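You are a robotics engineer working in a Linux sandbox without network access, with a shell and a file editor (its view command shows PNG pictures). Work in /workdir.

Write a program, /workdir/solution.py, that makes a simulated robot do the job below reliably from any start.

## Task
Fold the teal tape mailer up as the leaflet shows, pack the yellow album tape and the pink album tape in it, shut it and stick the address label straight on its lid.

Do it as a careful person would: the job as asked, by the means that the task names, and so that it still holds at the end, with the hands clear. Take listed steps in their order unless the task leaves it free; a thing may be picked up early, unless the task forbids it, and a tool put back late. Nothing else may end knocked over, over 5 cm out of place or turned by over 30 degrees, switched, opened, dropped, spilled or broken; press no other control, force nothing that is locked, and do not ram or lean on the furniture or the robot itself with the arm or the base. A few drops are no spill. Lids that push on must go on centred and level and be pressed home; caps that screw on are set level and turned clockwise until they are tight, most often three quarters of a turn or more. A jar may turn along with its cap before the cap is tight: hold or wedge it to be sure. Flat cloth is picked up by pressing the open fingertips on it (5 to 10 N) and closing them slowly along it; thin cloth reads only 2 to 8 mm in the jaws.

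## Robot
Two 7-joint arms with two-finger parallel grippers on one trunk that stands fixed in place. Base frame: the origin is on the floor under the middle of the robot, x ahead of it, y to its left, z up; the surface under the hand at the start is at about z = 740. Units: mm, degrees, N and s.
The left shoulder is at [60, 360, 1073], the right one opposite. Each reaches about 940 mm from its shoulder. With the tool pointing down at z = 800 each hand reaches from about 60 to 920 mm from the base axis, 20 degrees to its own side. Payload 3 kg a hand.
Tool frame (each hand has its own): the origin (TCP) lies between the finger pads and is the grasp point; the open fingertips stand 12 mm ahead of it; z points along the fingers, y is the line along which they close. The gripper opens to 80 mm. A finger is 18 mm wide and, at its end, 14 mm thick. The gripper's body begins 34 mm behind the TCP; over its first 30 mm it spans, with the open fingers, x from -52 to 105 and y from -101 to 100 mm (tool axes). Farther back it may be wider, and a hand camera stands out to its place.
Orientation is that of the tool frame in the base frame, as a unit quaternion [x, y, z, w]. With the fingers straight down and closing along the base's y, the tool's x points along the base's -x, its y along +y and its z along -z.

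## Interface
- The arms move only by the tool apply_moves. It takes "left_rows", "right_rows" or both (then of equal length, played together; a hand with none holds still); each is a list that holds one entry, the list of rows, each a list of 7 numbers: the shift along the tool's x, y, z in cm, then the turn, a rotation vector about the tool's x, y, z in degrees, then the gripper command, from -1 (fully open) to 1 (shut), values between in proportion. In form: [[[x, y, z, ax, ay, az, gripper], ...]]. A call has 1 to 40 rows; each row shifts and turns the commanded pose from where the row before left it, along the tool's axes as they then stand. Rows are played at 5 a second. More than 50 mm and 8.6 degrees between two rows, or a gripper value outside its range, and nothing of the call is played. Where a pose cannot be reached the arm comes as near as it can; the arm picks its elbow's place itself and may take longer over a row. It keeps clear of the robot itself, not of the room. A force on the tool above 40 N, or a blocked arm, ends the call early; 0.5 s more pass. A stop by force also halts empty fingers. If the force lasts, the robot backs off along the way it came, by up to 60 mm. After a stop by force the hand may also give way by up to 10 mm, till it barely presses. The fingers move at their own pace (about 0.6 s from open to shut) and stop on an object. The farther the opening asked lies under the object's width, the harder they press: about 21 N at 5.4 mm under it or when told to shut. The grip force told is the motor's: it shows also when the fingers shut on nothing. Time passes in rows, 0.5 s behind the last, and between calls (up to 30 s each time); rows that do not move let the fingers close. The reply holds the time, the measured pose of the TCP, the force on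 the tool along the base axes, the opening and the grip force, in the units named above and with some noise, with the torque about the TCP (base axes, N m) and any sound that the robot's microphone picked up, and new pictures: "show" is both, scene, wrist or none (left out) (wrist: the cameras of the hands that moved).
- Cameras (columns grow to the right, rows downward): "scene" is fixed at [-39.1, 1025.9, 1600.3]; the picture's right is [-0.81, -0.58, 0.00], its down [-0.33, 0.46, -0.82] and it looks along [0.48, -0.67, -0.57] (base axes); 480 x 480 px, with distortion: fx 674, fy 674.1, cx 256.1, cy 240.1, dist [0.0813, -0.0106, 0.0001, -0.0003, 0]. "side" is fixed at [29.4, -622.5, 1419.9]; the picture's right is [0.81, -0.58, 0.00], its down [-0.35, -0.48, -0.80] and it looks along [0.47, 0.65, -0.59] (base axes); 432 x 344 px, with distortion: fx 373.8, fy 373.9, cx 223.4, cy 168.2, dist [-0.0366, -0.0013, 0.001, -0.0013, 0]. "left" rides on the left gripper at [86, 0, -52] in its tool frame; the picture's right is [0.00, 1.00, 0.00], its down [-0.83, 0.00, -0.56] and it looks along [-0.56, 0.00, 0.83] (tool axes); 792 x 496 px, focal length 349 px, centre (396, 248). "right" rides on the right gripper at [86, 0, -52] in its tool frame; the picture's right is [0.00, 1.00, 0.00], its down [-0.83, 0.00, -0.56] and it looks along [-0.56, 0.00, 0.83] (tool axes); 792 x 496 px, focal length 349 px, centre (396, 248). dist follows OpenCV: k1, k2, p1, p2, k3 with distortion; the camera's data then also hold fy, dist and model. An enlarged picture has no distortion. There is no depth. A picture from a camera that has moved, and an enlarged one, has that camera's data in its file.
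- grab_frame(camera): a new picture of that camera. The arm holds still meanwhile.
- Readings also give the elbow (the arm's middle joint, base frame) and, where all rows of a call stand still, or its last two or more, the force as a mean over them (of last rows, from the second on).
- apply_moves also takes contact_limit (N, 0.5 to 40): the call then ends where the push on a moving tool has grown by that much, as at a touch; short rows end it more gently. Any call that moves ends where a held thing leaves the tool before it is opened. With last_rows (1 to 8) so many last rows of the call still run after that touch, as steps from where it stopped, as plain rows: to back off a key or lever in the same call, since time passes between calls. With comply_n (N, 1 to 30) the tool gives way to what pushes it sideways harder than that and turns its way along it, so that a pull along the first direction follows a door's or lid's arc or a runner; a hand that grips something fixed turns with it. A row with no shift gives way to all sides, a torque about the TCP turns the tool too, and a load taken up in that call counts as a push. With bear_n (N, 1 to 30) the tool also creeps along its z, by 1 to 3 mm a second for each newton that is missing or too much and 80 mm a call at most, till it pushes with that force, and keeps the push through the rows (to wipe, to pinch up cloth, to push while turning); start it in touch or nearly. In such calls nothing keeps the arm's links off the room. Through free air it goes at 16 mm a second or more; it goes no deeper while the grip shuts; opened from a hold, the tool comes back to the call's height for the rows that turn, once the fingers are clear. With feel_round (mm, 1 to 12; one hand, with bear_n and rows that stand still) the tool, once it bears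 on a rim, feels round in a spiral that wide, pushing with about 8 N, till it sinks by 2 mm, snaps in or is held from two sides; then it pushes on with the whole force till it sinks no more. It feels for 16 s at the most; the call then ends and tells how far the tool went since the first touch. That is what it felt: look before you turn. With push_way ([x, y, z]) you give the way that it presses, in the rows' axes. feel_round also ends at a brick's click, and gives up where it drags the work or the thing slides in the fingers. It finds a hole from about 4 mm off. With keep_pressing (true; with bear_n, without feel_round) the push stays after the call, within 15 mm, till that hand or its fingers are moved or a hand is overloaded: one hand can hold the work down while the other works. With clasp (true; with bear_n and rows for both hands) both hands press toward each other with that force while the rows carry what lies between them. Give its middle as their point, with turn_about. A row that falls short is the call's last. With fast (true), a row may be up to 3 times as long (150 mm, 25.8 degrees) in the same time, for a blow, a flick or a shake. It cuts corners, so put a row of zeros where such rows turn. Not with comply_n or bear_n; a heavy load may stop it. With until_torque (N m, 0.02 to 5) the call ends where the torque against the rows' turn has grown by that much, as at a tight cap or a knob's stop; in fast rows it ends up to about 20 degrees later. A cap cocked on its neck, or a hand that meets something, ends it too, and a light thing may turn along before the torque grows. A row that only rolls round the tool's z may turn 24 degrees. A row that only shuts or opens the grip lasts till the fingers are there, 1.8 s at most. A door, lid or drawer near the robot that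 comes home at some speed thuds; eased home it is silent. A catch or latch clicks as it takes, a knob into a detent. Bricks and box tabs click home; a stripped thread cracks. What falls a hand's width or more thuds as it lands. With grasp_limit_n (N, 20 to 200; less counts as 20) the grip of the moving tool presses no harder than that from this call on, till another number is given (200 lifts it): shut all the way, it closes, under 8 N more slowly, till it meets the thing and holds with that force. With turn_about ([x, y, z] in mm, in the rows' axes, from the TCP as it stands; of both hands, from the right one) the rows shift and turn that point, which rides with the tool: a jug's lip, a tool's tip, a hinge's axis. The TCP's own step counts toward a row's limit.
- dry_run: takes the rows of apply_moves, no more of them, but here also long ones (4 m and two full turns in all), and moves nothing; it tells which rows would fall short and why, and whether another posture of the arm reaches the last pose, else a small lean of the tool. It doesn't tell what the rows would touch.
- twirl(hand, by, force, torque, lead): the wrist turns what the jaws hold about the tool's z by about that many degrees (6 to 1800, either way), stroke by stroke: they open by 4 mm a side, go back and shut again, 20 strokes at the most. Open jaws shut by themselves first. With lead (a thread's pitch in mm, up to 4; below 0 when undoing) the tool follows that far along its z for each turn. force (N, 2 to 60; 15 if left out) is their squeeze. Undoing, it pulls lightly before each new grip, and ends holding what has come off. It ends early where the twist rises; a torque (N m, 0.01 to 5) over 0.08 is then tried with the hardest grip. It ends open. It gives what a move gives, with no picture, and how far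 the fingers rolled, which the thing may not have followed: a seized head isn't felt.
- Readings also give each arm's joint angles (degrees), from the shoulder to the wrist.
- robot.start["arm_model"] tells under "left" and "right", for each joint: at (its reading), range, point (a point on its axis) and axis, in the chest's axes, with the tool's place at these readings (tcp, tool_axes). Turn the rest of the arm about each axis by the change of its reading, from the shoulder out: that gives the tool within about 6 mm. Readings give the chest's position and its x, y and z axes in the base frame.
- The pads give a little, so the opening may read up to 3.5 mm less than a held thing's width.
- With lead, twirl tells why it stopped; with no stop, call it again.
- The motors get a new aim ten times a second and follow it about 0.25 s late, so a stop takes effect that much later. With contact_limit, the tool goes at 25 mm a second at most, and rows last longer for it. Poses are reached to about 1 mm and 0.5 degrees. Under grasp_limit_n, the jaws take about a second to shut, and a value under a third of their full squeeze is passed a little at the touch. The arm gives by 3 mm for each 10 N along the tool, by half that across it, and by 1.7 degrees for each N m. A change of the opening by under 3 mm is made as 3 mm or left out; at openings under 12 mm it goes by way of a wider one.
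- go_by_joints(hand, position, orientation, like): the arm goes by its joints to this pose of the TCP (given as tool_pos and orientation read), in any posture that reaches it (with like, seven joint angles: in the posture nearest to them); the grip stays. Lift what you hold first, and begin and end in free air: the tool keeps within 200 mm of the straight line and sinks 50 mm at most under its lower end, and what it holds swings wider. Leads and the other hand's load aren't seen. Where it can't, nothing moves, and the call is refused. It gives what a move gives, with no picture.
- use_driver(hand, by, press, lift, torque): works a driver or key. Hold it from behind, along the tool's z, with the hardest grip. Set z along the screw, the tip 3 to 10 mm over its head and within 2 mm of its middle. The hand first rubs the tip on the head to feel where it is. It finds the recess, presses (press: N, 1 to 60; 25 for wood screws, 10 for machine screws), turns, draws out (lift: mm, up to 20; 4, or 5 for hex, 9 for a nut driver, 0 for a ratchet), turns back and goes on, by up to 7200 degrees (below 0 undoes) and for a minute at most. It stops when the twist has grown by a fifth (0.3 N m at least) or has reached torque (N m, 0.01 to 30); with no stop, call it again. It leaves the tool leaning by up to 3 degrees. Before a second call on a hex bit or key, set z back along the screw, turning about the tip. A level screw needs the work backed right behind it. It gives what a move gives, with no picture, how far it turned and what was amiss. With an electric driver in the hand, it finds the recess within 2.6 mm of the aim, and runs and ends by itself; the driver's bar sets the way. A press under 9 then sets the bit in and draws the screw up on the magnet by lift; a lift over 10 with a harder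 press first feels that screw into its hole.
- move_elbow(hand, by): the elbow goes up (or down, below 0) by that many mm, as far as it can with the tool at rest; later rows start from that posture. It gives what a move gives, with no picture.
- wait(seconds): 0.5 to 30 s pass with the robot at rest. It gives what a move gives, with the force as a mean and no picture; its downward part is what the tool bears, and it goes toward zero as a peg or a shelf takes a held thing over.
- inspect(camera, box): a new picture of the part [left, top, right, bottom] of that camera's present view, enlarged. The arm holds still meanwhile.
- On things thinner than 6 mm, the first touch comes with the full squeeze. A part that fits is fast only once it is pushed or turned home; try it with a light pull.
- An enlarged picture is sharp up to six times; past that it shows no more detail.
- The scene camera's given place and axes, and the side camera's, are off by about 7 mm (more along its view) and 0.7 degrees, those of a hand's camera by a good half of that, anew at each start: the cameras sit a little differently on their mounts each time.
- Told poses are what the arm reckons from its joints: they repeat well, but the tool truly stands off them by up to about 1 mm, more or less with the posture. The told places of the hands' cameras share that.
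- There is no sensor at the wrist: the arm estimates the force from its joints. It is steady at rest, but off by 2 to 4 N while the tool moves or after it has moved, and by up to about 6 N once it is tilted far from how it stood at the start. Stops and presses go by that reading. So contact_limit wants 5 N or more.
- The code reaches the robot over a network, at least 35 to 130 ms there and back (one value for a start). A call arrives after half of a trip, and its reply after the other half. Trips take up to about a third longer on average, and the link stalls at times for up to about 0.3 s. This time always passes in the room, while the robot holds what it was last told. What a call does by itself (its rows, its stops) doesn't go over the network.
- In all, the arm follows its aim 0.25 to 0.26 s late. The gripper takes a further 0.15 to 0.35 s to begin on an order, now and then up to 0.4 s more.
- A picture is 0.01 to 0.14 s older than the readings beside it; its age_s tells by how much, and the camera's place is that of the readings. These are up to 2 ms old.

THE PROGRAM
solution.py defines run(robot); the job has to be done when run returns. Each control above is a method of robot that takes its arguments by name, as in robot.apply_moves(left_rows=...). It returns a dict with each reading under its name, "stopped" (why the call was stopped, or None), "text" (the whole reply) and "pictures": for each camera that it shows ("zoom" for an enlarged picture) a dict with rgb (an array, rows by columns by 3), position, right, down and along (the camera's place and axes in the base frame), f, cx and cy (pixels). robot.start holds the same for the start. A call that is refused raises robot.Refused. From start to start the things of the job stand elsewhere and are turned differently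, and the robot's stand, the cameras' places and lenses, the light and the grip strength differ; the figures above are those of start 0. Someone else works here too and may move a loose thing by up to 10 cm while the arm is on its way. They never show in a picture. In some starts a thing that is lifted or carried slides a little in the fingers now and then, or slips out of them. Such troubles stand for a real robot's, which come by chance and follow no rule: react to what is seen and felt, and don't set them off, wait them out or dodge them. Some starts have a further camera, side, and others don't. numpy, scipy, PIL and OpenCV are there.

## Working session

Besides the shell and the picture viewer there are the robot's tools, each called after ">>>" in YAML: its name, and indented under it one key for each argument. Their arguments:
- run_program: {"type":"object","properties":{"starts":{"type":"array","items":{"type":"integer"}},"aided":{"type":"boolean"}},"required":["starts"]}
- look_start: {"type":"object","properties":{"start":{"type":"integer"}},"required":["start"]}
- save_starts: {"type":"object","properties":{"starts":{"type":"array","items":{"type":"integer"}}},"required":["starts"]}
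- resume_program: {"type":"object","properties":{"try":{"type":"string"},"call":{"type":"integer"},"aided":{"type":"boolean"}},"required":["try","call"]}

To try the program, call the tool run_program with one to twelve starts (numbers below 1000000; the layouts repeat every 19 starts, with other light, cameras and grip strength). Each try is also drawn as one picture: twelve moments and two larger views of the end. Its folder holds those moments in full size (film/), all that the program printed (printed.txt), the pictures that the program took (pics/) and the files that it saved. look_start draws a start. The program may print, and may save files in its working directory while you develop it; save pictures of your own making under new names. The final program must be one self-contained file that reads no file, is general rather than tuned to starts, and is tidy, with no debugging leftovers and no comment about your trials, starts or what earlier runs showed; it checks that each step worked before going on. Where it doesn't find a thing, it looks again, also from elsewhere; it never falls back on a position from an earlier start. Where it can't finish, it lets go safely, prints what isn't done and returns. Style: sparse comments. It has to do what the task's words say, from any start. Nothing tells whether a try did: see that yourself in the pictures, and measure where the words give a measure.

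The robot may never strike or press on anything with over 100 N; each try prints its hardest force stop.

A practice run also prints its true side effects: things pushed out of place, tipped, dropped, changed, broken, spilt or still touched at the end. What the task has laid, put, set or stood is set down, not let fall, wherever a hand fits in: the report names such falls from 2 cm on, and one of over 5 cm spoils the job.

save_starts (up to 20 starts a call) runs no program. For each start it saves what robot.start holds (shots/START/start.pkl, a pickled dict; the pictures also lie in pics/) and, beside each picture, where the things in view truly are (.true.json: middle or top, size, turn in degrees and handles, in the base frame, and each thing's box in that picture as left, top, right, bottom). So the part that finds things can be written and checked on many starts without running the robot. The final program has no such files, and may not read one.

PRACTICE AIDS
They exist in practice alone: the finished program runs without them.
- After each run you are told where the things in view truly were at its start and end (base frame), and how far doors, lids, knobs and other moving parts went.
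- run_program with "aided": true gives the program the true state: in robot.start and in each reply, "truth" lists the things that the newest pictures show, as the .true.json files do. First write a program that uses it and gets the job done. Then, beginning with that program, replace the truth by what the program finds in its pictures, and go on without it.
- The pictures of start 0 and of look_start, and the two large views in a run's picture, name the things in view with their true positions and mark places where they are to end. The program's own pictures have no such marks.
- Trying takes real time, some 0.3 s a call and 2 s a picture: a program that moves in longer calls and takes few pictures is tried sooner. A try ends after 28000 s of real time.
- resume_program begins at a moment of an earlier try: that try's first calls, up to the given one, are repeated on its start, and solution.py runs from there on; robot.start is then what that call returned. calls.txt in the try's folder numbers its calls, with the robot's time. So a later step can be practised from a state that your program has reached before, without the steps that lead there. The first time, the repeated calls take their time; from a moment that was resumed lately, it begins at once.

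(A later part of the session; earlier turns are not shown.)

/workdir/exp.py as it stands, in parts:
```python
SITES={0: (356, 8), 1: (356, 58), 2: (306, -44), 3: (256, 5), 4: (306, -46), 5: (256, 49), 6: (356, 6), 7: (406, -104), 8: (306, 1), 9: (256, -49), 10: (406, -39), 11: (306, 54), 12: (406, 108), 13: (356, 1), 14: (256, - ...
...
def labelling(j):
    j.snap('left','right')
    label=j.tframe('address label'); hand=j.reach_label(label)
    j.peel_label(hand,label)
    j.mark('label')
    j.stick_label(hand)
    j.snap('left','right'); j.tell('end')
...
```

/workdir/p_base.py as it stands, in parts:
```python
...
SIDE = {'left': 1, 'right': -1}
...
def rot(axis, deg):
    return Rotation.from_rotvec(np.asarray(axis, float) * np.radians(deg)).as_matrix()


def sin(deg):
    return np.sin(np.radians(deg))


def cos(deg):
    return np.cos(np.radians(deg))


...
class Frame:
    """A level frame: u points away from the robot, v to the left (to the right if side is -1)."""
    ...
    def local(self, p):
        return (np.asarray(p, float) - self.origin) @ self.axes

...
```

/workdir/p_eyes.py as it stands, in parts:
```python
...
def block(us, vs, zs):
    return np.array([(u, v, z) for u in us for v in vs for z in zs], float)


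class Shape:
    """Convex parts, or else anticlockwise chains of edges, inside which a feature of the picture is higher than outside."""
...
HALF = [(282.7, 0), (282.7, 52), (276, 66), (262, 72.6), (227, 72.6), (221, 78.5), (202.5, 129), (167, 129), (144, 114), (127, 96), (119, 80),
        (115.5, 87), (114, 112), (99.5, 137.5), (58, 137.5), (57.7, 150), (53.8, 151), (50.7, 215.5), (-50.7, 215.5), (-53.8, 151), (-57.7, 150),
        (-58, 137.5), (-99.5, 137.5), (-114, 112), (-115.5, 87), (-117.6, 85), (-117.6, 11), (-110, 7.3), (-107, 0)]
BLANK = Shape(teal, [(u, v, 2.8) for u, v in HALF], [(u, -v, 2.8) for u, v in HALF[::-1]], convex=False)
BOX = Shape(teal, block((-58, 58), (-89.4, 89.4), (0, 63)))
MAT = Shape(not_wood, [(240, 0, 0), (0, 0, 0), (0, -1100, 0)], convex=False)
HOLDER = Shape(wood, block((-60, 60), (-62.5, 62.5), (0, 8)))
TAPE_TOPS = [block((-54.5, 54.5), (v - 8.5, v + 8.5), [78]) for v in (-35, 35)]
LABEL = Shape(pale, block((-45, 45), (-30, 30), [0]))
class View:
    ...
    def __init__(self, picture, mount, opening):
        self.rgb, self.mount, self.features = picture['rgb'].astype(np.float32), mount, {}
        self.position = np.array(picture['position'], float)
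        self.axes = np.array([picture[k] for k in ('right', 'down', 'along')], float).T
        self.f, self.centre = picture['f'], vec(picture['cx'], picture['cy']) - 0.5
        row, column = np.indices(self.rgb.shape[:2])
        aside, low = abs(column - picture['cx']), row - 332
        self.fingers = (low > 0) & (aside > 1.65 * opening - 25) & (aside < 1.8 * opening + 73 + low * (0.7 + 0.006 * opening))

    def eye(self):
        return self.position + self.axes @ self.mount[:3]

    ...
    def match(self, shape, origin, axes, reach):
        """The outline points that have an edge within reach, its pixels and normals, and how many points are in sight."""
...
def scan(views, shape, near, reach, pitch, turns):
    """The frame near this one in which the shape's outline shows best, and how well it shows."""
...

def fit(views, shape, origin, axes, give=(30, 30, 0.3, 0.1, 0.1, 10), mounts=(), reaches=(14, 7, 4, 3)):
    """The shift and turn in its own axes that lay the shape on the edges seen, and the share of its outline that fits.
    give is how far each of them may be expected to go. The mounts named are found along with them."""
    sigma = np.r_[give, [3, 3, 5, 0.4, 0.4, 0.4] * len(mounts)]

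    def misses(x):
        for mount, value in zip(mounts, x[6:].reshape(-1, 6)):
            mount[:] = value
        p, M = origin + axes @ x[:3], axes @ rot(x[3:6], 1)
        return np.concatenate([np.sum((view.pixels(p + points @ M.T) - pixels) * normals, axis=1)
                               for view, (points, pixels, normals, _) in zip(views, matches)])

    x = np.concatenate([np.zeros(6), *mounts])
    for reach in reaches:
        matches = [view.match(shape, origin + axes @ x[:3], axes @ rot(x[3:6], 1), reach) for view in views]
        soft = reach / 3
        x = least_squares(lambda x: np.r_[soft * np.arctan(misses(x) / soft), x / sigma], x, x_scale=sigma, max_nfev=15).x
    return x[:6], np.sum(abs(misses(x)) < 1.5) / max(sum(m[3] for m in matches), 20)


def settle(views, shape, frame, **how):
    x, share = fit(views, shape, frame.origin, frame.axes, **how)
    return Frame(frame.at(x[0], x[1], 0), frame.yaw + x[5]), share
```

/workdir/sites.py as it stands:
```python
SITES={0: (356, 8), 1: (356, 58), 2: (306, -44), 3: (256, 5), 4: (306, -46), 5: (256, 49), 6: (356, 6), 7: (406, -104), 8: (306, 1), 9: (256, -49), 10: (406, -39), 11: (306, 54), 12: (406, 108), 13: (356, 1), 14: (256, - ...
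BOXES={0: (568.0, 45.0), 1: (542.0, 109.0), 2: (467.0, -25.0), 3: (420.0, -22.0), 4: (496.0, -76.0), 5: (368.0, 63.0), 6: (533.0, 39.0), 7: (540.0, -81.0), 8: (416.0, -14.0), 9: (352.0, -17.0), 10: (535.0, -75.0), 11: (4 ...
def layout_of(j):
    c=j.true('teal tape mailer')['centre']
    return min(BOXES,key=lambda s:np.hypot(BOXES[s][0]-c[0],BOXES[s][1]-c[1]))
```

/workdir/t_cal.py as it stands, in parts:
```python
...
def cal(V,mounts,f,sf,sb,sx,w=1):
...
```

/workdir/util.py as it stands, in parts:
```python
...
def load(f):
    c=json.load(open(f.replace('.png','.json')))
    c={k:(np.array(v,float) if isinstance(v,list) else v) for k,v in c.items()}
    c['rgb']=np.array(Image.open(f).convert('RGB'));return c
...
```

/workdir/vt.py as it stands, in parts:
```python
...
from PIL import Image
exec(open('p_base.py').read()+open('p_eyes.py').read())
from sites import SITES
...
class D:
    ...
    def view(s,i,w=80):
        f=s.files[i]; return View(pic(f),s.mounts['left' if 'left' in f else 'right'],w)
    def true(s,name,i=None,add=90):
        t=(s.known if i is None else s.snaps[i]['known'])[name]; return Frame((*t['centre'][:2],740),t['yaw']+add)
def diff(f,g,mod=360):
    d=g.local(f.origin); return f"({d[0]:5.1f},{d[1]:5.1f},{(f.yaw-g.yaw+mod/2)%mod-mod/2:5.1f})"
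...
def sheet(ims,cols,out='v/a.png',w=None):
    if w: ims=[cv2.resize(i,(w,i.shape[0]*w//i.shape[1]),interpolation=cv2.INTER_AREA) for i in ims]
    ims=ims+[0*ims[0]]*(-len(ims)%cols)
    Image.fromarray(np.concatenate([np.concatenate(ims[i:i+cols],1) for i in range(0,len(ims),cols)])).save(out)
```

View /workdir/v/a.png

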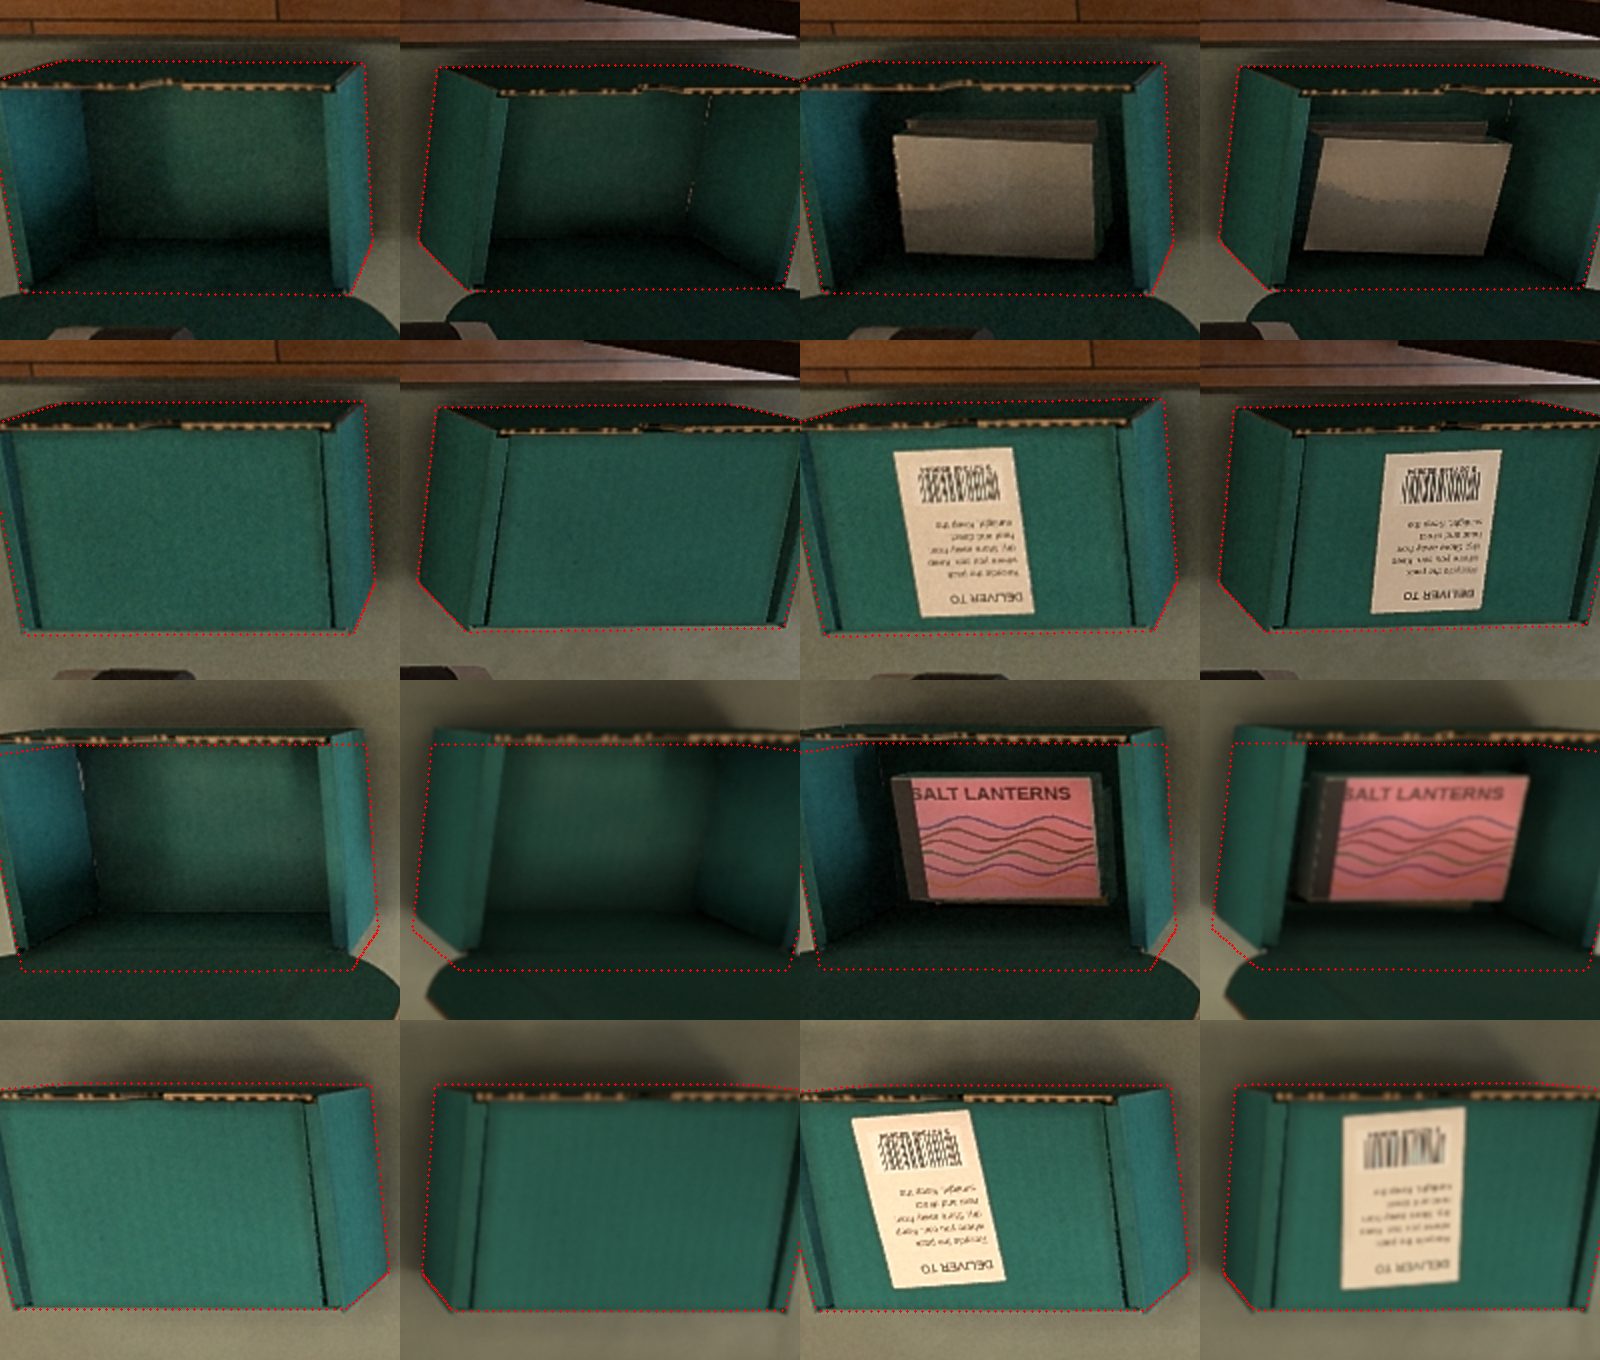

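```bash
cd /workdir; cat > t_cal2.py <<'E'
exec(open('t_cal.py').read().split('R={}')[0])
R={}
for d in sorted(glob.glob('data/08*')):
    o=D(d); o.mounts={h:np.zeros(7) for h in SIDE}; V=[o.view(i) for i in range(5)]+[o.view(5,0)]; T=o.true('teal tape mailer'); f=Frame(*pickle.load(open(d+'/blank.pkl','rb')))
    for key in [(4,1e-3),(4,.5),(6,1e-3),(6,.3),(6,.6)]:
        for m in o.mounts.values(): m[:]=0
        for v in V: v.extra=np.zeros(3)
        g,x,r=cal(V[:key[0]],list(o.mounts.values()),f,1e-3,1e-3,key[1],w=1.5)
        for v in V: v.extra=np.zeros(3)
        a,b=[settle([v],BLANK,g)[0] for v in V[4:]]
        R.setdefault(key,[]).append([*T.local(g.origin)[:2],g.yaw-T.yaw,r,*T.local(a.origin)[:2],*T.local(b.origin)[:2]])
        if key in((4,1e-3),(6,.6)): print(o.start,key,diff(g,T),x[6:12].round(1),x[13:19].round(1))
for k,v in R.items(): v=np.array(v); print(k,'mean',v.mean(0).round(2),'\n    sd',v.std(0).round(2))
E
python3 t_cal2.py
```

```text
14 (4, 0.001) ( -1.3, -0.0, -0.2) [-1.2 -0.5 -6.2 -0.2  0.2 -0. ] [ 1.7 -0.7 -1.3 -0.   0.4 -0.3]
14 (6, 0.6) ( -1.2, -0.3, -0.3) [-1.1 -0.7 -5.2 -0.2  0.2  0.1] [ 2.1 -0.4 -1.   0.   0.4 -0.3]
16 (4, 0.001) ( -0.9, -1.2, -0.4) [-0.1 -3.1 -1.3  0.2 -0.4  0.3] [ 0.5 -0.4  0.9 -0.3  0.5  0.2]
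16 (6, 0.6) ( -0.8, -0.9, -0.3) [-0.4 -3.4 -0.9  0.2 -0.4  0.2] [ 0.7 -0.2  1.4 -0.3  0.5  0.1]
3 (4, 0.001) (  1.1,  0.3,  0.5) [-0.7 -1.  -3.4 -0.1  0.2 -1. ] [-3.  -2.5 -8.6 -0.8  0.5 -0.2]
3 (6, 0.6) (  1.0, -0.0,  0.2) [-0.4 -0.5 -2.8 -0.1  0.1 -0.8] [-1.9 -3.  -8.7 -0.8  0.4  0. ]
7 (4, 0.001) ( -0.7, -1.6,  0.0) [-0.6  2.7 13.   0.  -0.3  0.1] [ 1.6 -2.7 -2.4  0.  -0.   0.7]
7 (6, 0.6) ( -0.5, -0.8,  0.2) [-1.1  2.2 12.7  0.  -0.3 -0. ] [ 1.2 -2.3 -1.8 -0.   0.1  0.5]
33 (4, 0.001) (  0.9, -0.5, -0.2) [ 1.   4.  -3.4  0.2 -0.1 -0.3] [-1.3 -1.2 -3.7 -0.2 -0.1  0.3]
33 (6, 0.6) (  1.0, -0.3, -0.2) [ 0.8  3.5 -2.9  0.2 -0.1 -0.4] [-1.2 -0.6 -3.5 -0.2 -0.1  0.2]
35 (4, 0.001) (  0.1, -0.3, -0.2) [-0.3  0.3 -4.9  0.3  0.3  0.3] [-1.7 -0.4  2.8  0.1  0.1  0.2]
35 (6, 0.6) (  0.1, -0.4, -0.2) [-0.6  0.2 -4.6  0.3  0.3  0.2] [-1.2 -0.5  3.   0.1  0.   0.2]
41 (4, 0.001) (  2.4, -0.0,  0.6) [ 1.9 -2.3 -9.1 -0.5 -0.  -0.7] [ 1.7 -5.5  2.1 -0.3  0.6 -0.4]
41 (6, 0.6) (  1.8, -0.8,  0.1) [ 3.2 -1.2 -7.7 -0.5 -0.3 -0.2] [ 1.8 -6.5  2.3 -0.2  0.5  0. ]
62 (4, 0.001) (  0.5, -0.6, -0.1) [-1.2 -5.6 -0.5  0.1  0.2 -0.8] [ 1.2  3.2  0.7  0.2  0.1 -0.4]
62 (6, 0.6) (  1.0, -0.6, -0.4) [-0.9 -5.1 -0.3  0.   0.1 -0.5] [ 2.2  2.7  0.8  0.3  0.  -0.1]
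(4, 0.001) mean [ 0.27 -0.48 -0.01  0.25 -0.11 -0.25  1.28 -0.09] 
    sd [1.14 0.59 0.32 0.02 0.78 0.5  1.17 1.49]
(4, 0.5) mean [ 0.3  -0.51 -0.07  0.14  0.13 -0.14  1.22 -0.32] 
    sd [1.07 0.41 0.27 0.11 0.77 0.49 1.13 0.87]
(6, 0.001) mean [ 0.05 -0.5  -0.07  0.29 -0.03 -0.26  0.28 -0.72] 
    sd [1.18 0.37 0.29 0.02 1.13 0.39 1.15 1.06]
(6, 0.3) mean [ 0.24 -0.5  -0.09  0.2   0.08 -0.26  0.83 -0.42] 
    sd [1.01 0.34 0.23 0.08 0.87 0.39 1.04 0.54]
(6, 0.6) mean [ 0.29 -0.5  -0.11  0.22  0.15 -0.22  0.88 -0.48] 
    sd [0.97 0.29 0.24 0.05 0.83 0.41 1.02 0.37]
```

```bash
cd /workdir; python3 - <<'E'
s=open('p_eyes.py').read()
s=s.replace("""BOX = Shape(teal, block((-58, 58), (-89.4, 89.4), (0, 63)))
""","""BOX = Shape(teal, block((-58, 58), (-89.4, 89.4), (0, 63)), block((-55, 58), (-89.4, 89.4), [62.5]))
""")
s=s.replace("""        self.rgb, self.mount, self.features = picture['rgb'].astype(np.float32), mount, {}
""","""        self.rgb, self.mount, self.shift, self.features = picture['rgb'].astype(np.float32), mount, np.zeros(3), {}
""")
s=s.replace("return self.position + self.axes @ self.mount[:3]","return self.position + self.shift + self.axes @ self.mount[:3]")
a=s.index('def fit(')
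s=s[:a]+'''def fit(views, shape, origin, axes, reaches, give=(30, 30, 0.2, 0.03, 0.03, 10), slack=()):
    """The shift and turn in its own axes that lay the shape on the edges seen, and the share of its outline that fits.
    give is how far each of them may be expected to go; slack lists further (array, give) to be found along with them."""
    x = np.concatenate([np.zeros(6)] + [array for array, _ in slack])
    sigma = np.concatenate([give] + [spread for _, spread in slack])

    def misses(x):
        at = 6
        for array, _ in slack:
            array[:], at = x[at:at + len(array)], at + len(array)
        p, M = origin + axes @ x[:3], axes @ rot(x[3:6], 1)
        return np.concatenate([np.sum((view.pixels(p + points @ M.T) - pixels) * normals, axis=1)
                               for view, (points, pixels, normals, _) in zip(views, matches)])

    for reach in reaches:
        matches = [view.match(shape, origin + axes @ x[:3], axes @ rot(x[3:6], 1), reach) for view in views]
        x = least_squares(lambda x: np.r_[reach / 2 * np.arctan(misses(x) * 3 / reach), x / sigma], x, x_scale=sigma, max_nfev=15).x
        missed = abs(misses(x))
    return x[:6], np.sum(missed < 2) / max(sum(m[3] for m in matches), 20)


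def settle(views, shape, frame, reaches=(5, 3), **how):
    x, share = fit(views, shape, frame.origin, frame.axes, reaches, **how)
    return Frame(frame.at(x[0], x[1], 0), frame.yaw + x[5]), share


def locate(views, shape, near, reach, turn, pitch=8):
    """Where the shape lies, within reach mm and turn degrees of near, and the share of its outline that fits there."""
    frame, _ = scan(views, shape, near, reach, pitch, np.arange(-turn, turn + 1, 6))
    frame, _ = scan(views, shape, frame, 1.5 * pitch, pitch / 4, np.arange(-4.5, 5, 1.5))
    return settle(views, shape, frame)
'''
open('p_eyes.py','w').write(s)
E
cat > t_blank.py <<'E'
from vt import *
def calibrate(V,f,mounts):
    return settle(V,BLANK,f,(14,7,4,3),slack=[(m,(3,3,5,.4,.4,.4)) for m in mounts]+[(v.shift,[.5]*3) for v in V])
if __name__=='__main__':
  for d in sorted(glob.glob(sys.argv[1] if len(sys.argv)>1 else 'data/*')):
    o=D(d); t0=time.time()
    for m in o.mounts.values(): m[:]=0
    V=[o.view(i) for i in range(4)]
    f,sh0=locate(V,BLANK,Frame((500,0,740),0),(240,300),48,12)
    g,sh=calibrate(V,f,o.mounts.values())
    if o.snaps: g,sh=calibrate(V+[o.view(4),o.view(5,0)],g,o.mounts.values())
    T=o.true('teal tape mailer')
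    print(d[5:].ljust(12),diff(f,T),f'{sh0:.2f}',diff(g,T),f'{sh:.2f} t{time.time()-t0:.1f}')
    pickle.dump(o.mounts,open(d+'/mounts.pkl','wb')); pickle.dump((g.origin,g.yaw),open(d+'/blank.pkl','wb'))
E
python3 t_blank.py | cut -c1-90 | awk 'NR%3==0'; cat > t_box.py <<'E'
from vt import *
rng=np.random.default_rng(0)
for d in sorted(glob.glob('data/08*')):
    o=D(d); S=o.snaps
    if o.start==14: continue
    out=[]
    for k in [k for k,s in enumerate(S) if s['line'] in('packing','labelling') and s['cam']=='left']:
        if abs(S[k+1]['pose'][0][2]-1076)>3: continue
        V=[o.view(k),o.view(k+1)]; T=o.true('teal tape mailer',k)
        g,sh=locate(V,BOX,Frame(T.origin+[*rng.uniform(-90,90,2),0],0),110,24); out.append(f'{diff(g,T)}{sh:.2f}')
    print(o.start,*out)
E
python3 t_box.py; cat > t_rack.py <<'E'
from vt import *
TOPS=Shape(colour,*TAPE_TOPS); ims=[]
for d in sorted(glob.glob('data/*')):
    o=D(d); V=[o.view(i) for i in range(4)]; e,l=SITES[o.start%19]; t0=time.time()
    y,p=(o.true(c+' album tape',add=0) for c in('yellow','pink')); T=Frame((y.origin+p.origin)/2,y.yaw)
    f,sc=scan(V[1:3],HOLDER,Frame((e+170,l-380,740),45),(150,220),8,range(-45,45,6))
    c=[scan(V[1:3],TOPS,Frame(f.origin,f.yaw+a),16,2,np.arange(-9,9.1,1.5)) for a in(0,90)]
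    g,s2=max(c,key=lambda c:c[1]); h,sh=settle(V[1:3],TOPS,g,(3,2))
    q,sq=scan(V[1:3],TOPS,Frame((e+170,l-380,740),90),(150,220),4,range(-90,90,4))
    print(d[5:].ljust(12),diff(f,T,90),f'{sc:.2f}',diff(g,T,180),f'{s2:.2f} {min(c[0][1],c[1][1]):.2f}',diff(h,T,180),f'{sh:.2f} |',diff(q,T,180),f'{sq:.2f} t{time.time()-t0:.1f}')
E
python3 t_rack.py
```

```text
079_start15  ( -1.6, -3.7,  0.1) 0.67 (  0.8,  0.1, -0.3) 0.96 t2.2
079_start3   ( -1.0, -0.9, -0.4) 0.70 (  1.1,  0.2,  0.3) 1.00 t2.0
079_start8   (  1.8,  0.7, -1.1) 0.51 ( -0.2,  0.1, -0.6) 0.99 t1.9
080_start16  (  4.6, -0.2, -0.5) 0.59 ( -0.8, -0.9, -0.3) 0.99 t2.5
081_start33  ( -0.6, -0.4, -0.1) 0.95 (  1.0, -0.3, -0.2) 0.99 t2.7
081_start62  (  3.1, -1.0, -0.6) 0.74 (  0.9, -0.5, -0.4) 0.99 t2.5
16 ( -0.1, -0.6, -0.5)0.61 (  0.1, -0.3, -0.5)0.61
3 (  2.2,  0.6,  0.6)0.61 (  2.2,  0.7,  0.4)0.60
7 (  0.4, -0.9, -0.0)0.76 (  0.2, -1.0, -0.0)0.76 (  0.4, -1.4,  0.3)0.83 ( -0.4, -0.8,  0.1)0.84
33 (  1.6,  0.3,  0.3)0.63 (  0.6,  0.1, -0.5)0.61 ( -0.5,  0.3,  0.4)0.87 ( -0.4,  0.4,  0.4)0.85
35 (  0.8,  0.3,  0.3)0.62 (  0.8,  0.5,  0.3)0.60 (  0.0, -0.0,  0.4)0.82 ( -0.1,  0.1,  0.4)0.81
41 (  2.2,  0.2,  0.0)0.61 (  2.3,  0.6, -0.4)0.60 ( -0.6,  0.3, -0.0)0.83
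62 (  1.2,  0.3,  0.4)0.56 (  1.1,  0.8, -0.1)0.57 (  0.4, -0.1, -0.1)0.81 ( -0.4, -0.4,  0.3)0.80
079_start13  (  0.2,  0.5,  0.0) 0.35 (-11.4, 16.8, -6.0) 0.33 0.21 ( -9.9, 19.0, -7.1) 0.66 | (-90.9,-163.4, 78.0) 0.62 t7.4
079_start14  (  1.6,  2.9, -2.0) 0.28 ( -0.5, -1.0, -0.5) 0.74 0.51 (  1.1, -1.5, -0.2) 0.89 | (  0.9,-17.0,  2.0) 0.75 t8.5
079_start15  ( -0.4, -2.5, -3.0) 0.41 ( -1.8,  1.8, -1.5) 0.76 0.48 ( -0.1,  2.1, -0.5) 0.99 | (  2.5,  0.4, -3.0) 0.75 t8.0
079_start16  (  1.6,  2.8,  2.0) 0.38 (  0.2, -1.5, -1.0) 0.78 0.32 ( -0.8, -0.8, -0.4) 1.00 | ( -1.8, -1.8, -2.0) 0.78 t8.7
079_start17  ( -1.8,  0.9,  3.0) 0.41 ( -1.8,  0.9,  1.5) 0.74 0.40 ( -0.9,  0.7,  0.8) 0.99 | ( -1.8,  0.9,  1.0) 0.75 t8.1
079_start3   (  2.0, -3.2, -3.0) 0.42 ( -0.6,  0.4,  0.0) 0.76 0.33 ( -1.3,  1.4,  0.6) 1.00 | ( -2.5,  0.1,  3.0) 0.77 t7.7
079_start4   ( -3.2,  1.6,  2.0) 0.42 (  0.7,  2.1, -2.5) 0.69 0.38 (  0.4,  2.3, -0.2) 0.94 | (  0.7,  2.1,  0.0) 0.70 t8.1
079_start5   (  3.2, -0.3, -3.0) 0.32 (  2.1,  1.4,  0.0) 0.75 0.41 (  1.2,  1.6, -0.5) 0.97 | (  3.2, -0.3,  1.0) 0.78 t7.9
079_start8   ( -2.6, -5.0,  6.0) 0.36 ( -0.1,  1.8, -1.5) 0.70 0.38 (  0.8,  2.0, -0.6) 0.98 | (  3.9, -0.3,  0.0) 0.71 t7.8
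079_start9   (  0.4, -3.0, -2.0) 0.37 (  0.4, -3.0,  1.0) 0.70 0.32 (  0.7, -3.4,  0.4) 0.99 | (  0.4, -3.0,  2.0) 0.69 t8.0
080_start14  (  1.6,  2.9, -2.0) 0.29 ( -0.5, -1.0, -0.5) 0.75 0.49 (  0.4, -1.5, -0.1) 0.94 | (  1.5, -1.1,  2.0) 0.75 t8.6
080_start16  (  1.6,  2.8,  2.0) 0.38 ( -2.1,  0.2,  0.5) 0.78 0.34 ( -1.0, -0.3, -0.3) 1.00 | ( -1.8, -1.8, -2.0) 0.78 t8.1
080_start3   (  2.0, -3.2, -3.0) 0.42 ( -0.6,  0.4,  0.0) 0.78 0.33 ( -0.5,  1.0,  0.6) 1.00 | ( -2.5,  0.1,  3.0) 0.76 t8.2
080_start7   ( -2.4,  1.5,  1.0) 0.35 ( -0.7,-14.5, 83.5) 0.11 0.07 ( -4.3,-17.7, 87.6) 0.35 | ( 38.4,162.8,-79.0) 0.60 t7.8
081_start33  (  1.6,  2.9, -2.0) 0.22 ( -0.5,  1.0,  1.0) 0.75 0.50 ( -1.8,  0.8,  0.2) 0.96 | ( -2.5, -0.9,  2.0) 0.76 t8.0
081_start35  (  1.6,  2.8,  2.0) 0.39 (  0.2, -1.5,  0.5) 0.78 0.35 ( -0.4, -1.7, -0.2) 1.00 | ( -1.8, -1.8, -2.0) 0.79 t8.4
081_start41  (  2.0, -3.2, -3.0) 0.45 ( -0.6,  0.4,  0.0) 0.76 0.34 ( -0.2,  0.6,  0.4) 0.99 | (  1.4,  0.7, -1.0) 0.77 t8.1
081_start62  ( -7.9,  2.0, -3.0) 0.34 ( -2.3,  0.9,  0.0) 0.78 0.41 ( -2.0,  0.5, -0.3) 0.97 | ( -2.3,  0.9,  1.0) 0.79 t7.8
```

```bash
cd /workdir; sed -i 's/block((-55, 58), (-89.4, 89.4), \[62.5\])/block((-54.3, 58), (-89.4, 89.4), [62.5])/' p_eyes.py; cat > t_lab.py <<'E'
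from vt import *
def up(f,z): return Frame(f.origin+z*Z,f.yaw)
for d in sorted(glob.glob('data/*')):
    o=D(d); S=o.snaps; V=[o.view(i) for i in range(4)]; e,l=SITES[o.start%19]; t0=time.time(); T=o.true('address label'); out=[]
    sets=[V[:1]]
    if not S: sets.append([o.view(4)])
    else:
        sets+=[[o.view(k)] for k,s in enumerate(S) if s['line']=='labelling' and s['cam']=='left'][:1]
    for vs in sets:
        g,sh=locate(vs,LABEL,Frame((e+150,l+380,815),0),(170,230),60); out.append(f'{diff(g,T)}{sh:.2f}')
    for k in [k for k,s in enumerate(S or []) if s['line']=='peel_label'][:1]:
        v=o.view(k); q,sh=locate([v],LABEL,g,100,24); out.append(f'close {diff(q,T)}{sh:.2f}')
        x,sh=fit([v],LABEL,q.origin,q.axes,(7,4,3),(9,9,3,2,2,5)); out.append(str(x.round(1)))
    for k in [k for k,s in enumerate(S or []) if s['line']=='labelling' and s['cam']=='left'][1:]:
        q,sh=locate([o.view(k)],LABEL,g,20,12); out.append(f'gone {sh:.2f}')
        B=o.true('teal tape mailer',k); vs=[o.view(k),o.view(k+1)]
        q,sh=locate(vs,LABEL,up(B,61.5),50,30); out.append(f'lid {diff(q,o.true("address label",k))}{sh:.2f}')
    print(d[5:].replace('_start',':'),*out)
E
python3 t_lab.py
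```

```text
079:13 (  0.5, -0.8,  0.1)1.00 (  0.5, -0.9,  0.1)1.00
079:14 ( -0.1,  1.3,  0.1)0.98 (  0.2,  2.1,  0.2)0.98
079:15 (  1.4, -0.2, -0.0)0.98 (  1.6,  0.1,  0.2)1.00
079:16 ( -1.4,  0.7,  0.2)1.00 ( -1.1,  0.8,  0.1)1.00
079:17 ( -1.9,  1.8,  1.0)0.97 ( -1.9,  1.4,  0.8)0.97
079:3 ( -1.8,  1.3,  0.9)0.98 ( -1.9,  1.4,  0.9)0.98
079:4 (  0.5, -1.1, -0.0)1.00 (  0.1, -1.2, -0.1)1.00
079:5 (  0.6, -0.2,  0.2)1.00 (  0.1, -0.0,  0.1)1.00
079:8 (  2.0,  1.4, -0.4)0.98 (  1.7,  1.0, -0.3)0.97
079:9 (  2.2, -0.9,  0.3)0.98 (  1.8, -0.7,  0.4)0.97
080:14 ( -0.6,  0.6,  0.5)0.98
080:16 ( -0.2, -0.1,  0.0)1.00
080:3 ( -1.4,  1.0,  0.8)0.98
080:7 (  0.9, -1.3,  0.5)0.98 (  0.6, -1.4,  0.4)0.95 close (  0.9, -1.1,  0.0)0.98 [-0.1  0.3  1.8 -0.6 -0.6  0.1] gone 0.50 lid ( -0.9, -1.1,  0.6)0.97
081:33 (  1.5,  0.6,  0.3)1.00 (  1.4,  0.5,  0.4)1.00 close (  1.6, -0.6,  0.5)1.00 [-0.1 -0.4  1.5  0.5 -0.6 -0.2] gone 0.23 lid (  1.1, -0.5,  0.1)1.00
081:35 ( -0.1,  1.0,  0.2)1.00 ( -0.2,  0.7,  0.2)1.00 close ( -0.3, -0.3,  0.5)1.00 [-0.2 -0.3  1.7  0.3 -0.5 -0.5] gone 0.20 lid (  1.1, -0.7, -0.1)1.00
081:41 ( -0.0,  0.7,  0.8)0.98 (  0.4,  1.0,  0.7)1.00 close (  0.2, -2.0,  0.3)0.57 [ 0.2  1.5  2.7 -0.7 -0.7  0. ]
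081:62 (  1.2, -0.3,  0.2)1.00 (  1.2, -0.6,  0.3)1.00 close ( -1.3, -0.9,  0.2)0.53 [ 0.1 -1.6  3.7  0.4 -0.4  0. ] gone 0.20 lid (  0.7, -0.3, -0.9)0.91
```

```bash
cd /workdir; grep -rh "left the\|slipped\|leaves" runs/06*/printed.txt runs/06*/trace.txt runs/07*/trace.txt 2>/dev/null | sort | uniq | head -3 | cut -c1-400; python3 - <<'E'
import pickle,glob
seen=set()
for f in glob.glob('runs/0[67]*/log.pkl'):
    try: L=pickle.load(open(f,'rb'))
    except Exception: continue
    for k,kw,o in L:
        s=o.get('stopped')
        if s and 'passed its limit' not in s and 'changed by' not in s and s[20:60] not in seen: seen.add(s[20:60]); print(f,s[:330])
E
cat > t_v.py <<'E'
from vt import *
ims=[]
for d in sorted(glob.glob('data/081*'))[:3]:
    o=D(d); S=o.snaps
    k=[k for k,s in enumerate(S) if s['line']=='crease_back_wall'][0]; v=o.view(k,50); f=Frame(*S[k]['box']); im=v.rgb.astype(np.uint8)
    for a in(30,45,55,65,75):
        for p in v.pixels(np.array([f.at(56.5+r*cos(a),w,r*sin(a)) for r in(130,170,210) for w in(-55,0,55)])): cv2.circle(im,tuple(p.astype(int).tolist()),2,(255,a*3,0),-1)
    ims.append(im)
o=D('data/081_start62'); S=o.snaps
ims+=[o.view(k).rgb.astype(np.uint8) for k,s in enumerate(S) if s['line']=='stick_label'][1::2]
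sheet(ims,3,w=600)
E
python3 t_v.py
```

```text
  ! 46 stopped in row 4 (left hand): the held thing left the tool; the commanded pose is now the 
FAILED stopped in row 1 (left hand): the held thing left the tool; the commanded pose is now the measured one
runs/074_start45/log.pkl stopped in row 4 (left hand): the held thing left the tool; the commanded pose is now the measured one
```

View /workdir/v/a.png

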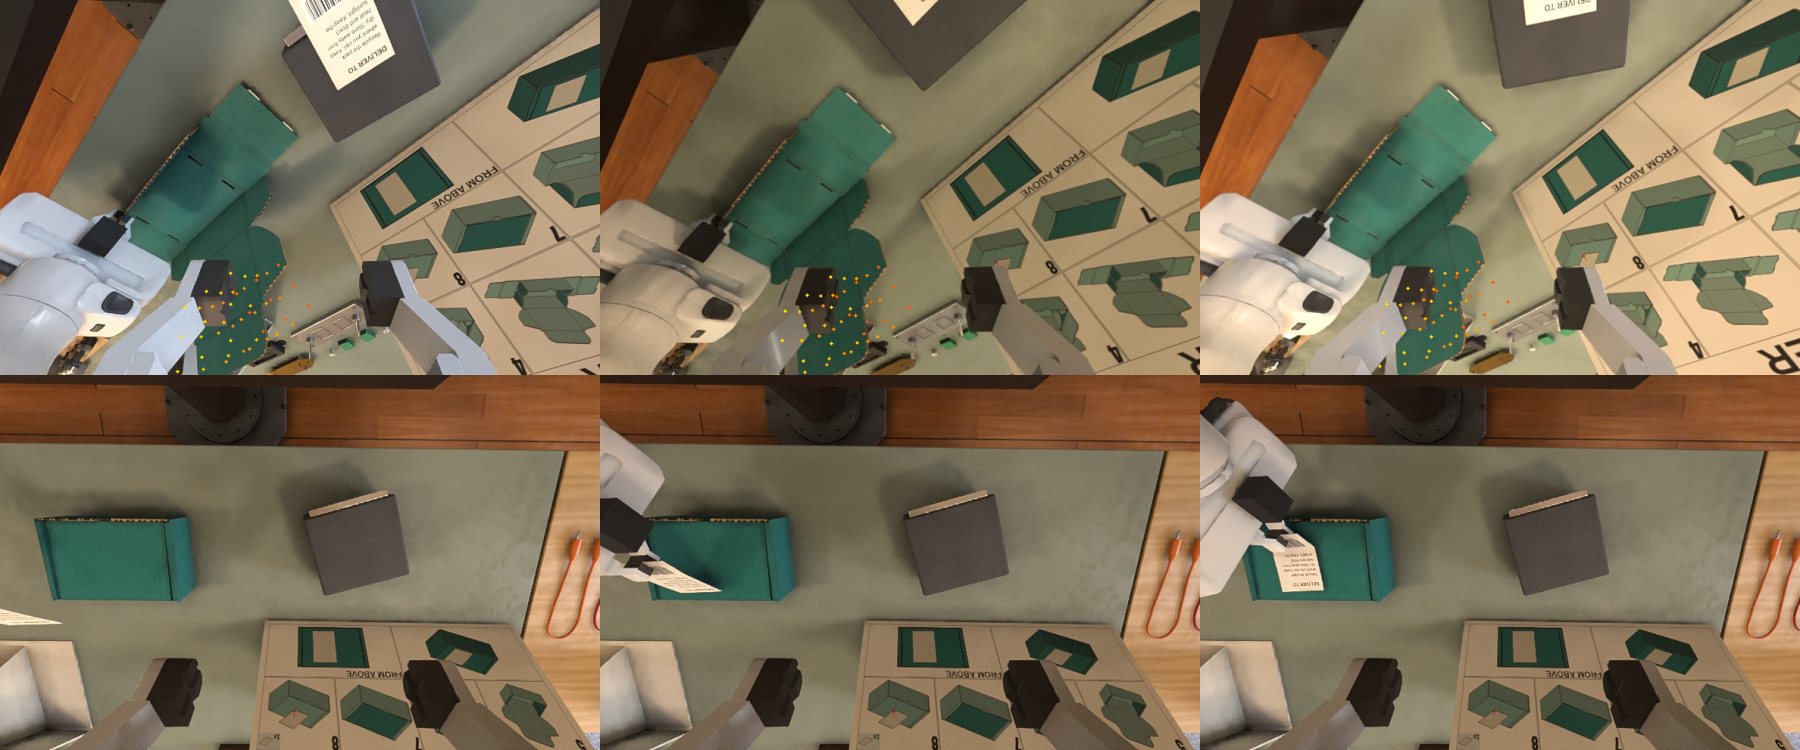

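```bash
cd /workdir; cat > t_v2.py <<'E'
from vt import *
WING=Shape(teal,[(u-56.5,v,1.4) for u,v in HALF[3:11]],[(u-56.5,-v,1.4) for u,v in HALF[10:2:-1]],convex=False)
TOP=block((-54.5,54.5),(-8.5,8.5),[78])
def spot(views,near,slots,turns=(0,),reach=110):
    holder,hs=scan(views,HOLDER,near,reach,8,range(-42,43,6))
    tops=Shape(colour,*[TOP+v*Y for v in slots])
    rack,sc=max((scan(views,tops,Frame(holder.origin,holder.yaw+a),14,2,np.arange(-9,9.1,1.5)) for a in turns),key=lambda c:c[1])
    return holder,hs,sc,*settle(views,tops,rack,(5,3))
for d in sorted(glob.glob('data/08*')):
    o=D(d); S=o.snaps; out=[]
    for k in [k for k,s in enumerate(S) if s['line']=='crease_back_wall']:
        v=o.view(k,50); f=Frame(*S[k]['box'])
        for a in(65,35):
            x,sh=fit([v],WING,f.at(56.5,0,1.4),f.axes@rot(Y,-a),(20,10,5),(2,2,1,.5,10,1)); out.append(f'bw {a-x[4]:.0f} {sh:.2f}')
    if o.start==14: continue
    y,p=(o.true(c+' album tape',add=0) for c in('yellow','pink')); T=Frame((y.origin+p.origin)/2,y.yaw)
    K=[k for k,s in enumerate(S) if s['line']=='packing']; e,l=SITES[o.start%19]
    h,hs,sc,g,sh=spot([o.view(K[1])],Frame((e+170,l-380,740),0),(-35,35),(0,90),(150,220)); out.append(f'park {diff(h,T,90)}{hs:.2f} {diff(g,T,180)}{sc:.2f} {sh:.2f}')
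    print(o.start,*out); out=[]
    P=[k for k,s in enumerate(S) if s['line']=='pack']
    for k,slots in((P[0],(-35,35)),(P[1],(-35,35)),(P[5],(35,)),(P[6],(35,)),(P[6],(-35,))):
        h,hs,sc,g,sh=spot([o.view(k,45)],Frame(T.origin+[30,-50,0],T.yaw+10),slots); out.append(f'{hs:.2f}{diff(g,T)}{sh:.2f}')
    print('    ',*out); out=[]
    for k,vs,z,c in((K[2],[K[2]],19.8,'yellow'),(K[2],[K[2]],36.8,'yellow'),(K[4],K[4:6],36.8,'pink'),(K[0],K[:1],19.8,'yellow')):
        B=o.true('teal tape mailer',k); q,sh=locate([o.view(i) for i in vs],Shape(colour,block((-35,35),(-54.5,54.5),[z])),B,24,12,4)
        out.append(f'{diff(q,o.true(c+" album tape",k),180)}{sh:.2f}')
    print('    in',*out)
E
python3 t_v2.py
```

```text
16 park (  1.6,  2.8, -4.0)0.44 ( -0.5, -0.3, -0.4)0.80 0.97
     0.49( -0.5, -0.5, -0.5)0.98 0.39( -0.3, -0.6, -0.5)0.95 0.57( -0.3, -0.3, -0.3)1.00 0.59( -0.1, -0.8, -0.4)1.00 0.59(-10.1, 13.1, -4.9)0.23
    in (  0.9,  0.6, -0.1)0.97 (  4.7, -5.8, -0.5)0.79 (  0.3,  1.4,  0.2)1.00 ( 84.1,-361.6,  9.3)0.86
3 park (  2.0, -3.2, -3.0)0.53 ( -0.4,  1.2,  0.7)0.80 0.99
     0.52( -0.7,  0.7,  0.5)1.00 0.41( -0.6,  1.1,  0.5)1.00 0.46( -0.4,  1.1,  0.4)1.00 0.58( 12.8,  1.2,  0.3)0.88 0.58( 11.9, 15.3,  6.7)0.42
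    in (  0.6,  0.3,  0.4)1.00 ( -3.4, 11.0,  0.6)0.79 (  0.5,  0.5,  0.5)1.00 (-48.3,352.0, 10.6)0.64
7 park ( -2.4,  1.5,  1.0)0.50 (  0.6,  1.8, -0.5)0.74 0.97
     0.56(  0.8,  1.5, -0.1)0.87 0.42(  0.7,  1.5, -0.2)0.95 0.65(  0.5,  1.6, -0.3)1.00 0.64(  0.7,  1.6, -0.3)1.00 0.64( 12.1, 26.8, -0.2)0.94
    in (  0.2, -2.7,  0.0)1.00 ( -6.1,  6.6,  0.7)0.81 ( -0.5, -1.2, -0.2)1.00 (-318.8,-204.8,-77.4)0.86
33 bw 65 0.97 bw 65 0.97 park (  1.6,  2.9, -2.0)0.53 ( -1.9,  0.7,  0.1)0.80 1.00
     0.53( -1.6,  0.9,  0.3)0.98 0.40( -1.9,  0.7,  0.4)0.98 0.60( -1.6,  0.5,  0.4)1.00 0.64( 14.0,  0.4,  0.3)0.84 0.64( 13.5, 13.8,  0.3)0.58
    in (-23.9, -0.4, -0.4)1.00 (-26.7,  9.1, -0.3)0.81 (  0.5, -0.9, -0.8)0.97 (-419.4, 85.4, 88.5)0.92
35 bw 65 0.97 bw 65 0.97 park (  1.6,  2.8, -4.0)0.46 ( -0.6, -2.2, -0.2)0.80 0.98
     0.52(  0.3, -1.3, -0.4)0.96 0.40(  0.2, -1.2, -0.3)1.00 0.59(  0.2, -1.2, -0.4)1.00 0.60(  0.9, -1.4, -0.3)1.00 0.60( 11.3, 15.4,-11.1)0.35
    in (  0.2, -0.2, -0.3)0.99 (  3.6, -6.2, -0.6)0.79 ( -0.3, -0.2,  0.2)0.95 ( 79.1,-362.2,  8.8)0.69
41 bw 66 0.97 bw 67 0.97 park (  2.0, -3.2, -3.0)0.56 ( -0.6,  0.4,  0.4)0.80 0.99
     0.57(  1.3,  1.4,  0.4)1.00 0.40(  1.4,  1.4,  0.5)0.99 0.47(  1.6,  1.1,  0.5)1.00 0.56( 13.3,  1.5,  0.4)0.90 0.56(  8.9, 24.1,  5.0)0.43
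    in (-11.4, -0.8, -2.2)1.00 (-15.3,  8.4, -2.1)0.92 (  1.0, -0.1, -0.2)1.00 (-51.4,369.1,  9.9)0.83
62 bw 65 0.97 bw 65 0.97 park ( -3.5, -4.7,  3.0)0.41 ( -2.2,  0.6, -0.4)0.80 1.00
     0.54(  0.2,  0.2, -0.6)0.77 0.41( -0.1, -0.2, -0.3)0.78 0.60(-13.9,  0.3, -0.5)0.90 0.62(  0.7, -0.6, -0.8)0.80 0.62(  2.9, 19.9, -1.9)0.52
    in ( -0.5, -0.7,  0.1)1.00 (  3.3,-20.8, -0.4)0.75 ( -0.9, -0.2, -0.3)0.90 (-292.6,-228.3,-56.7)0.78
```

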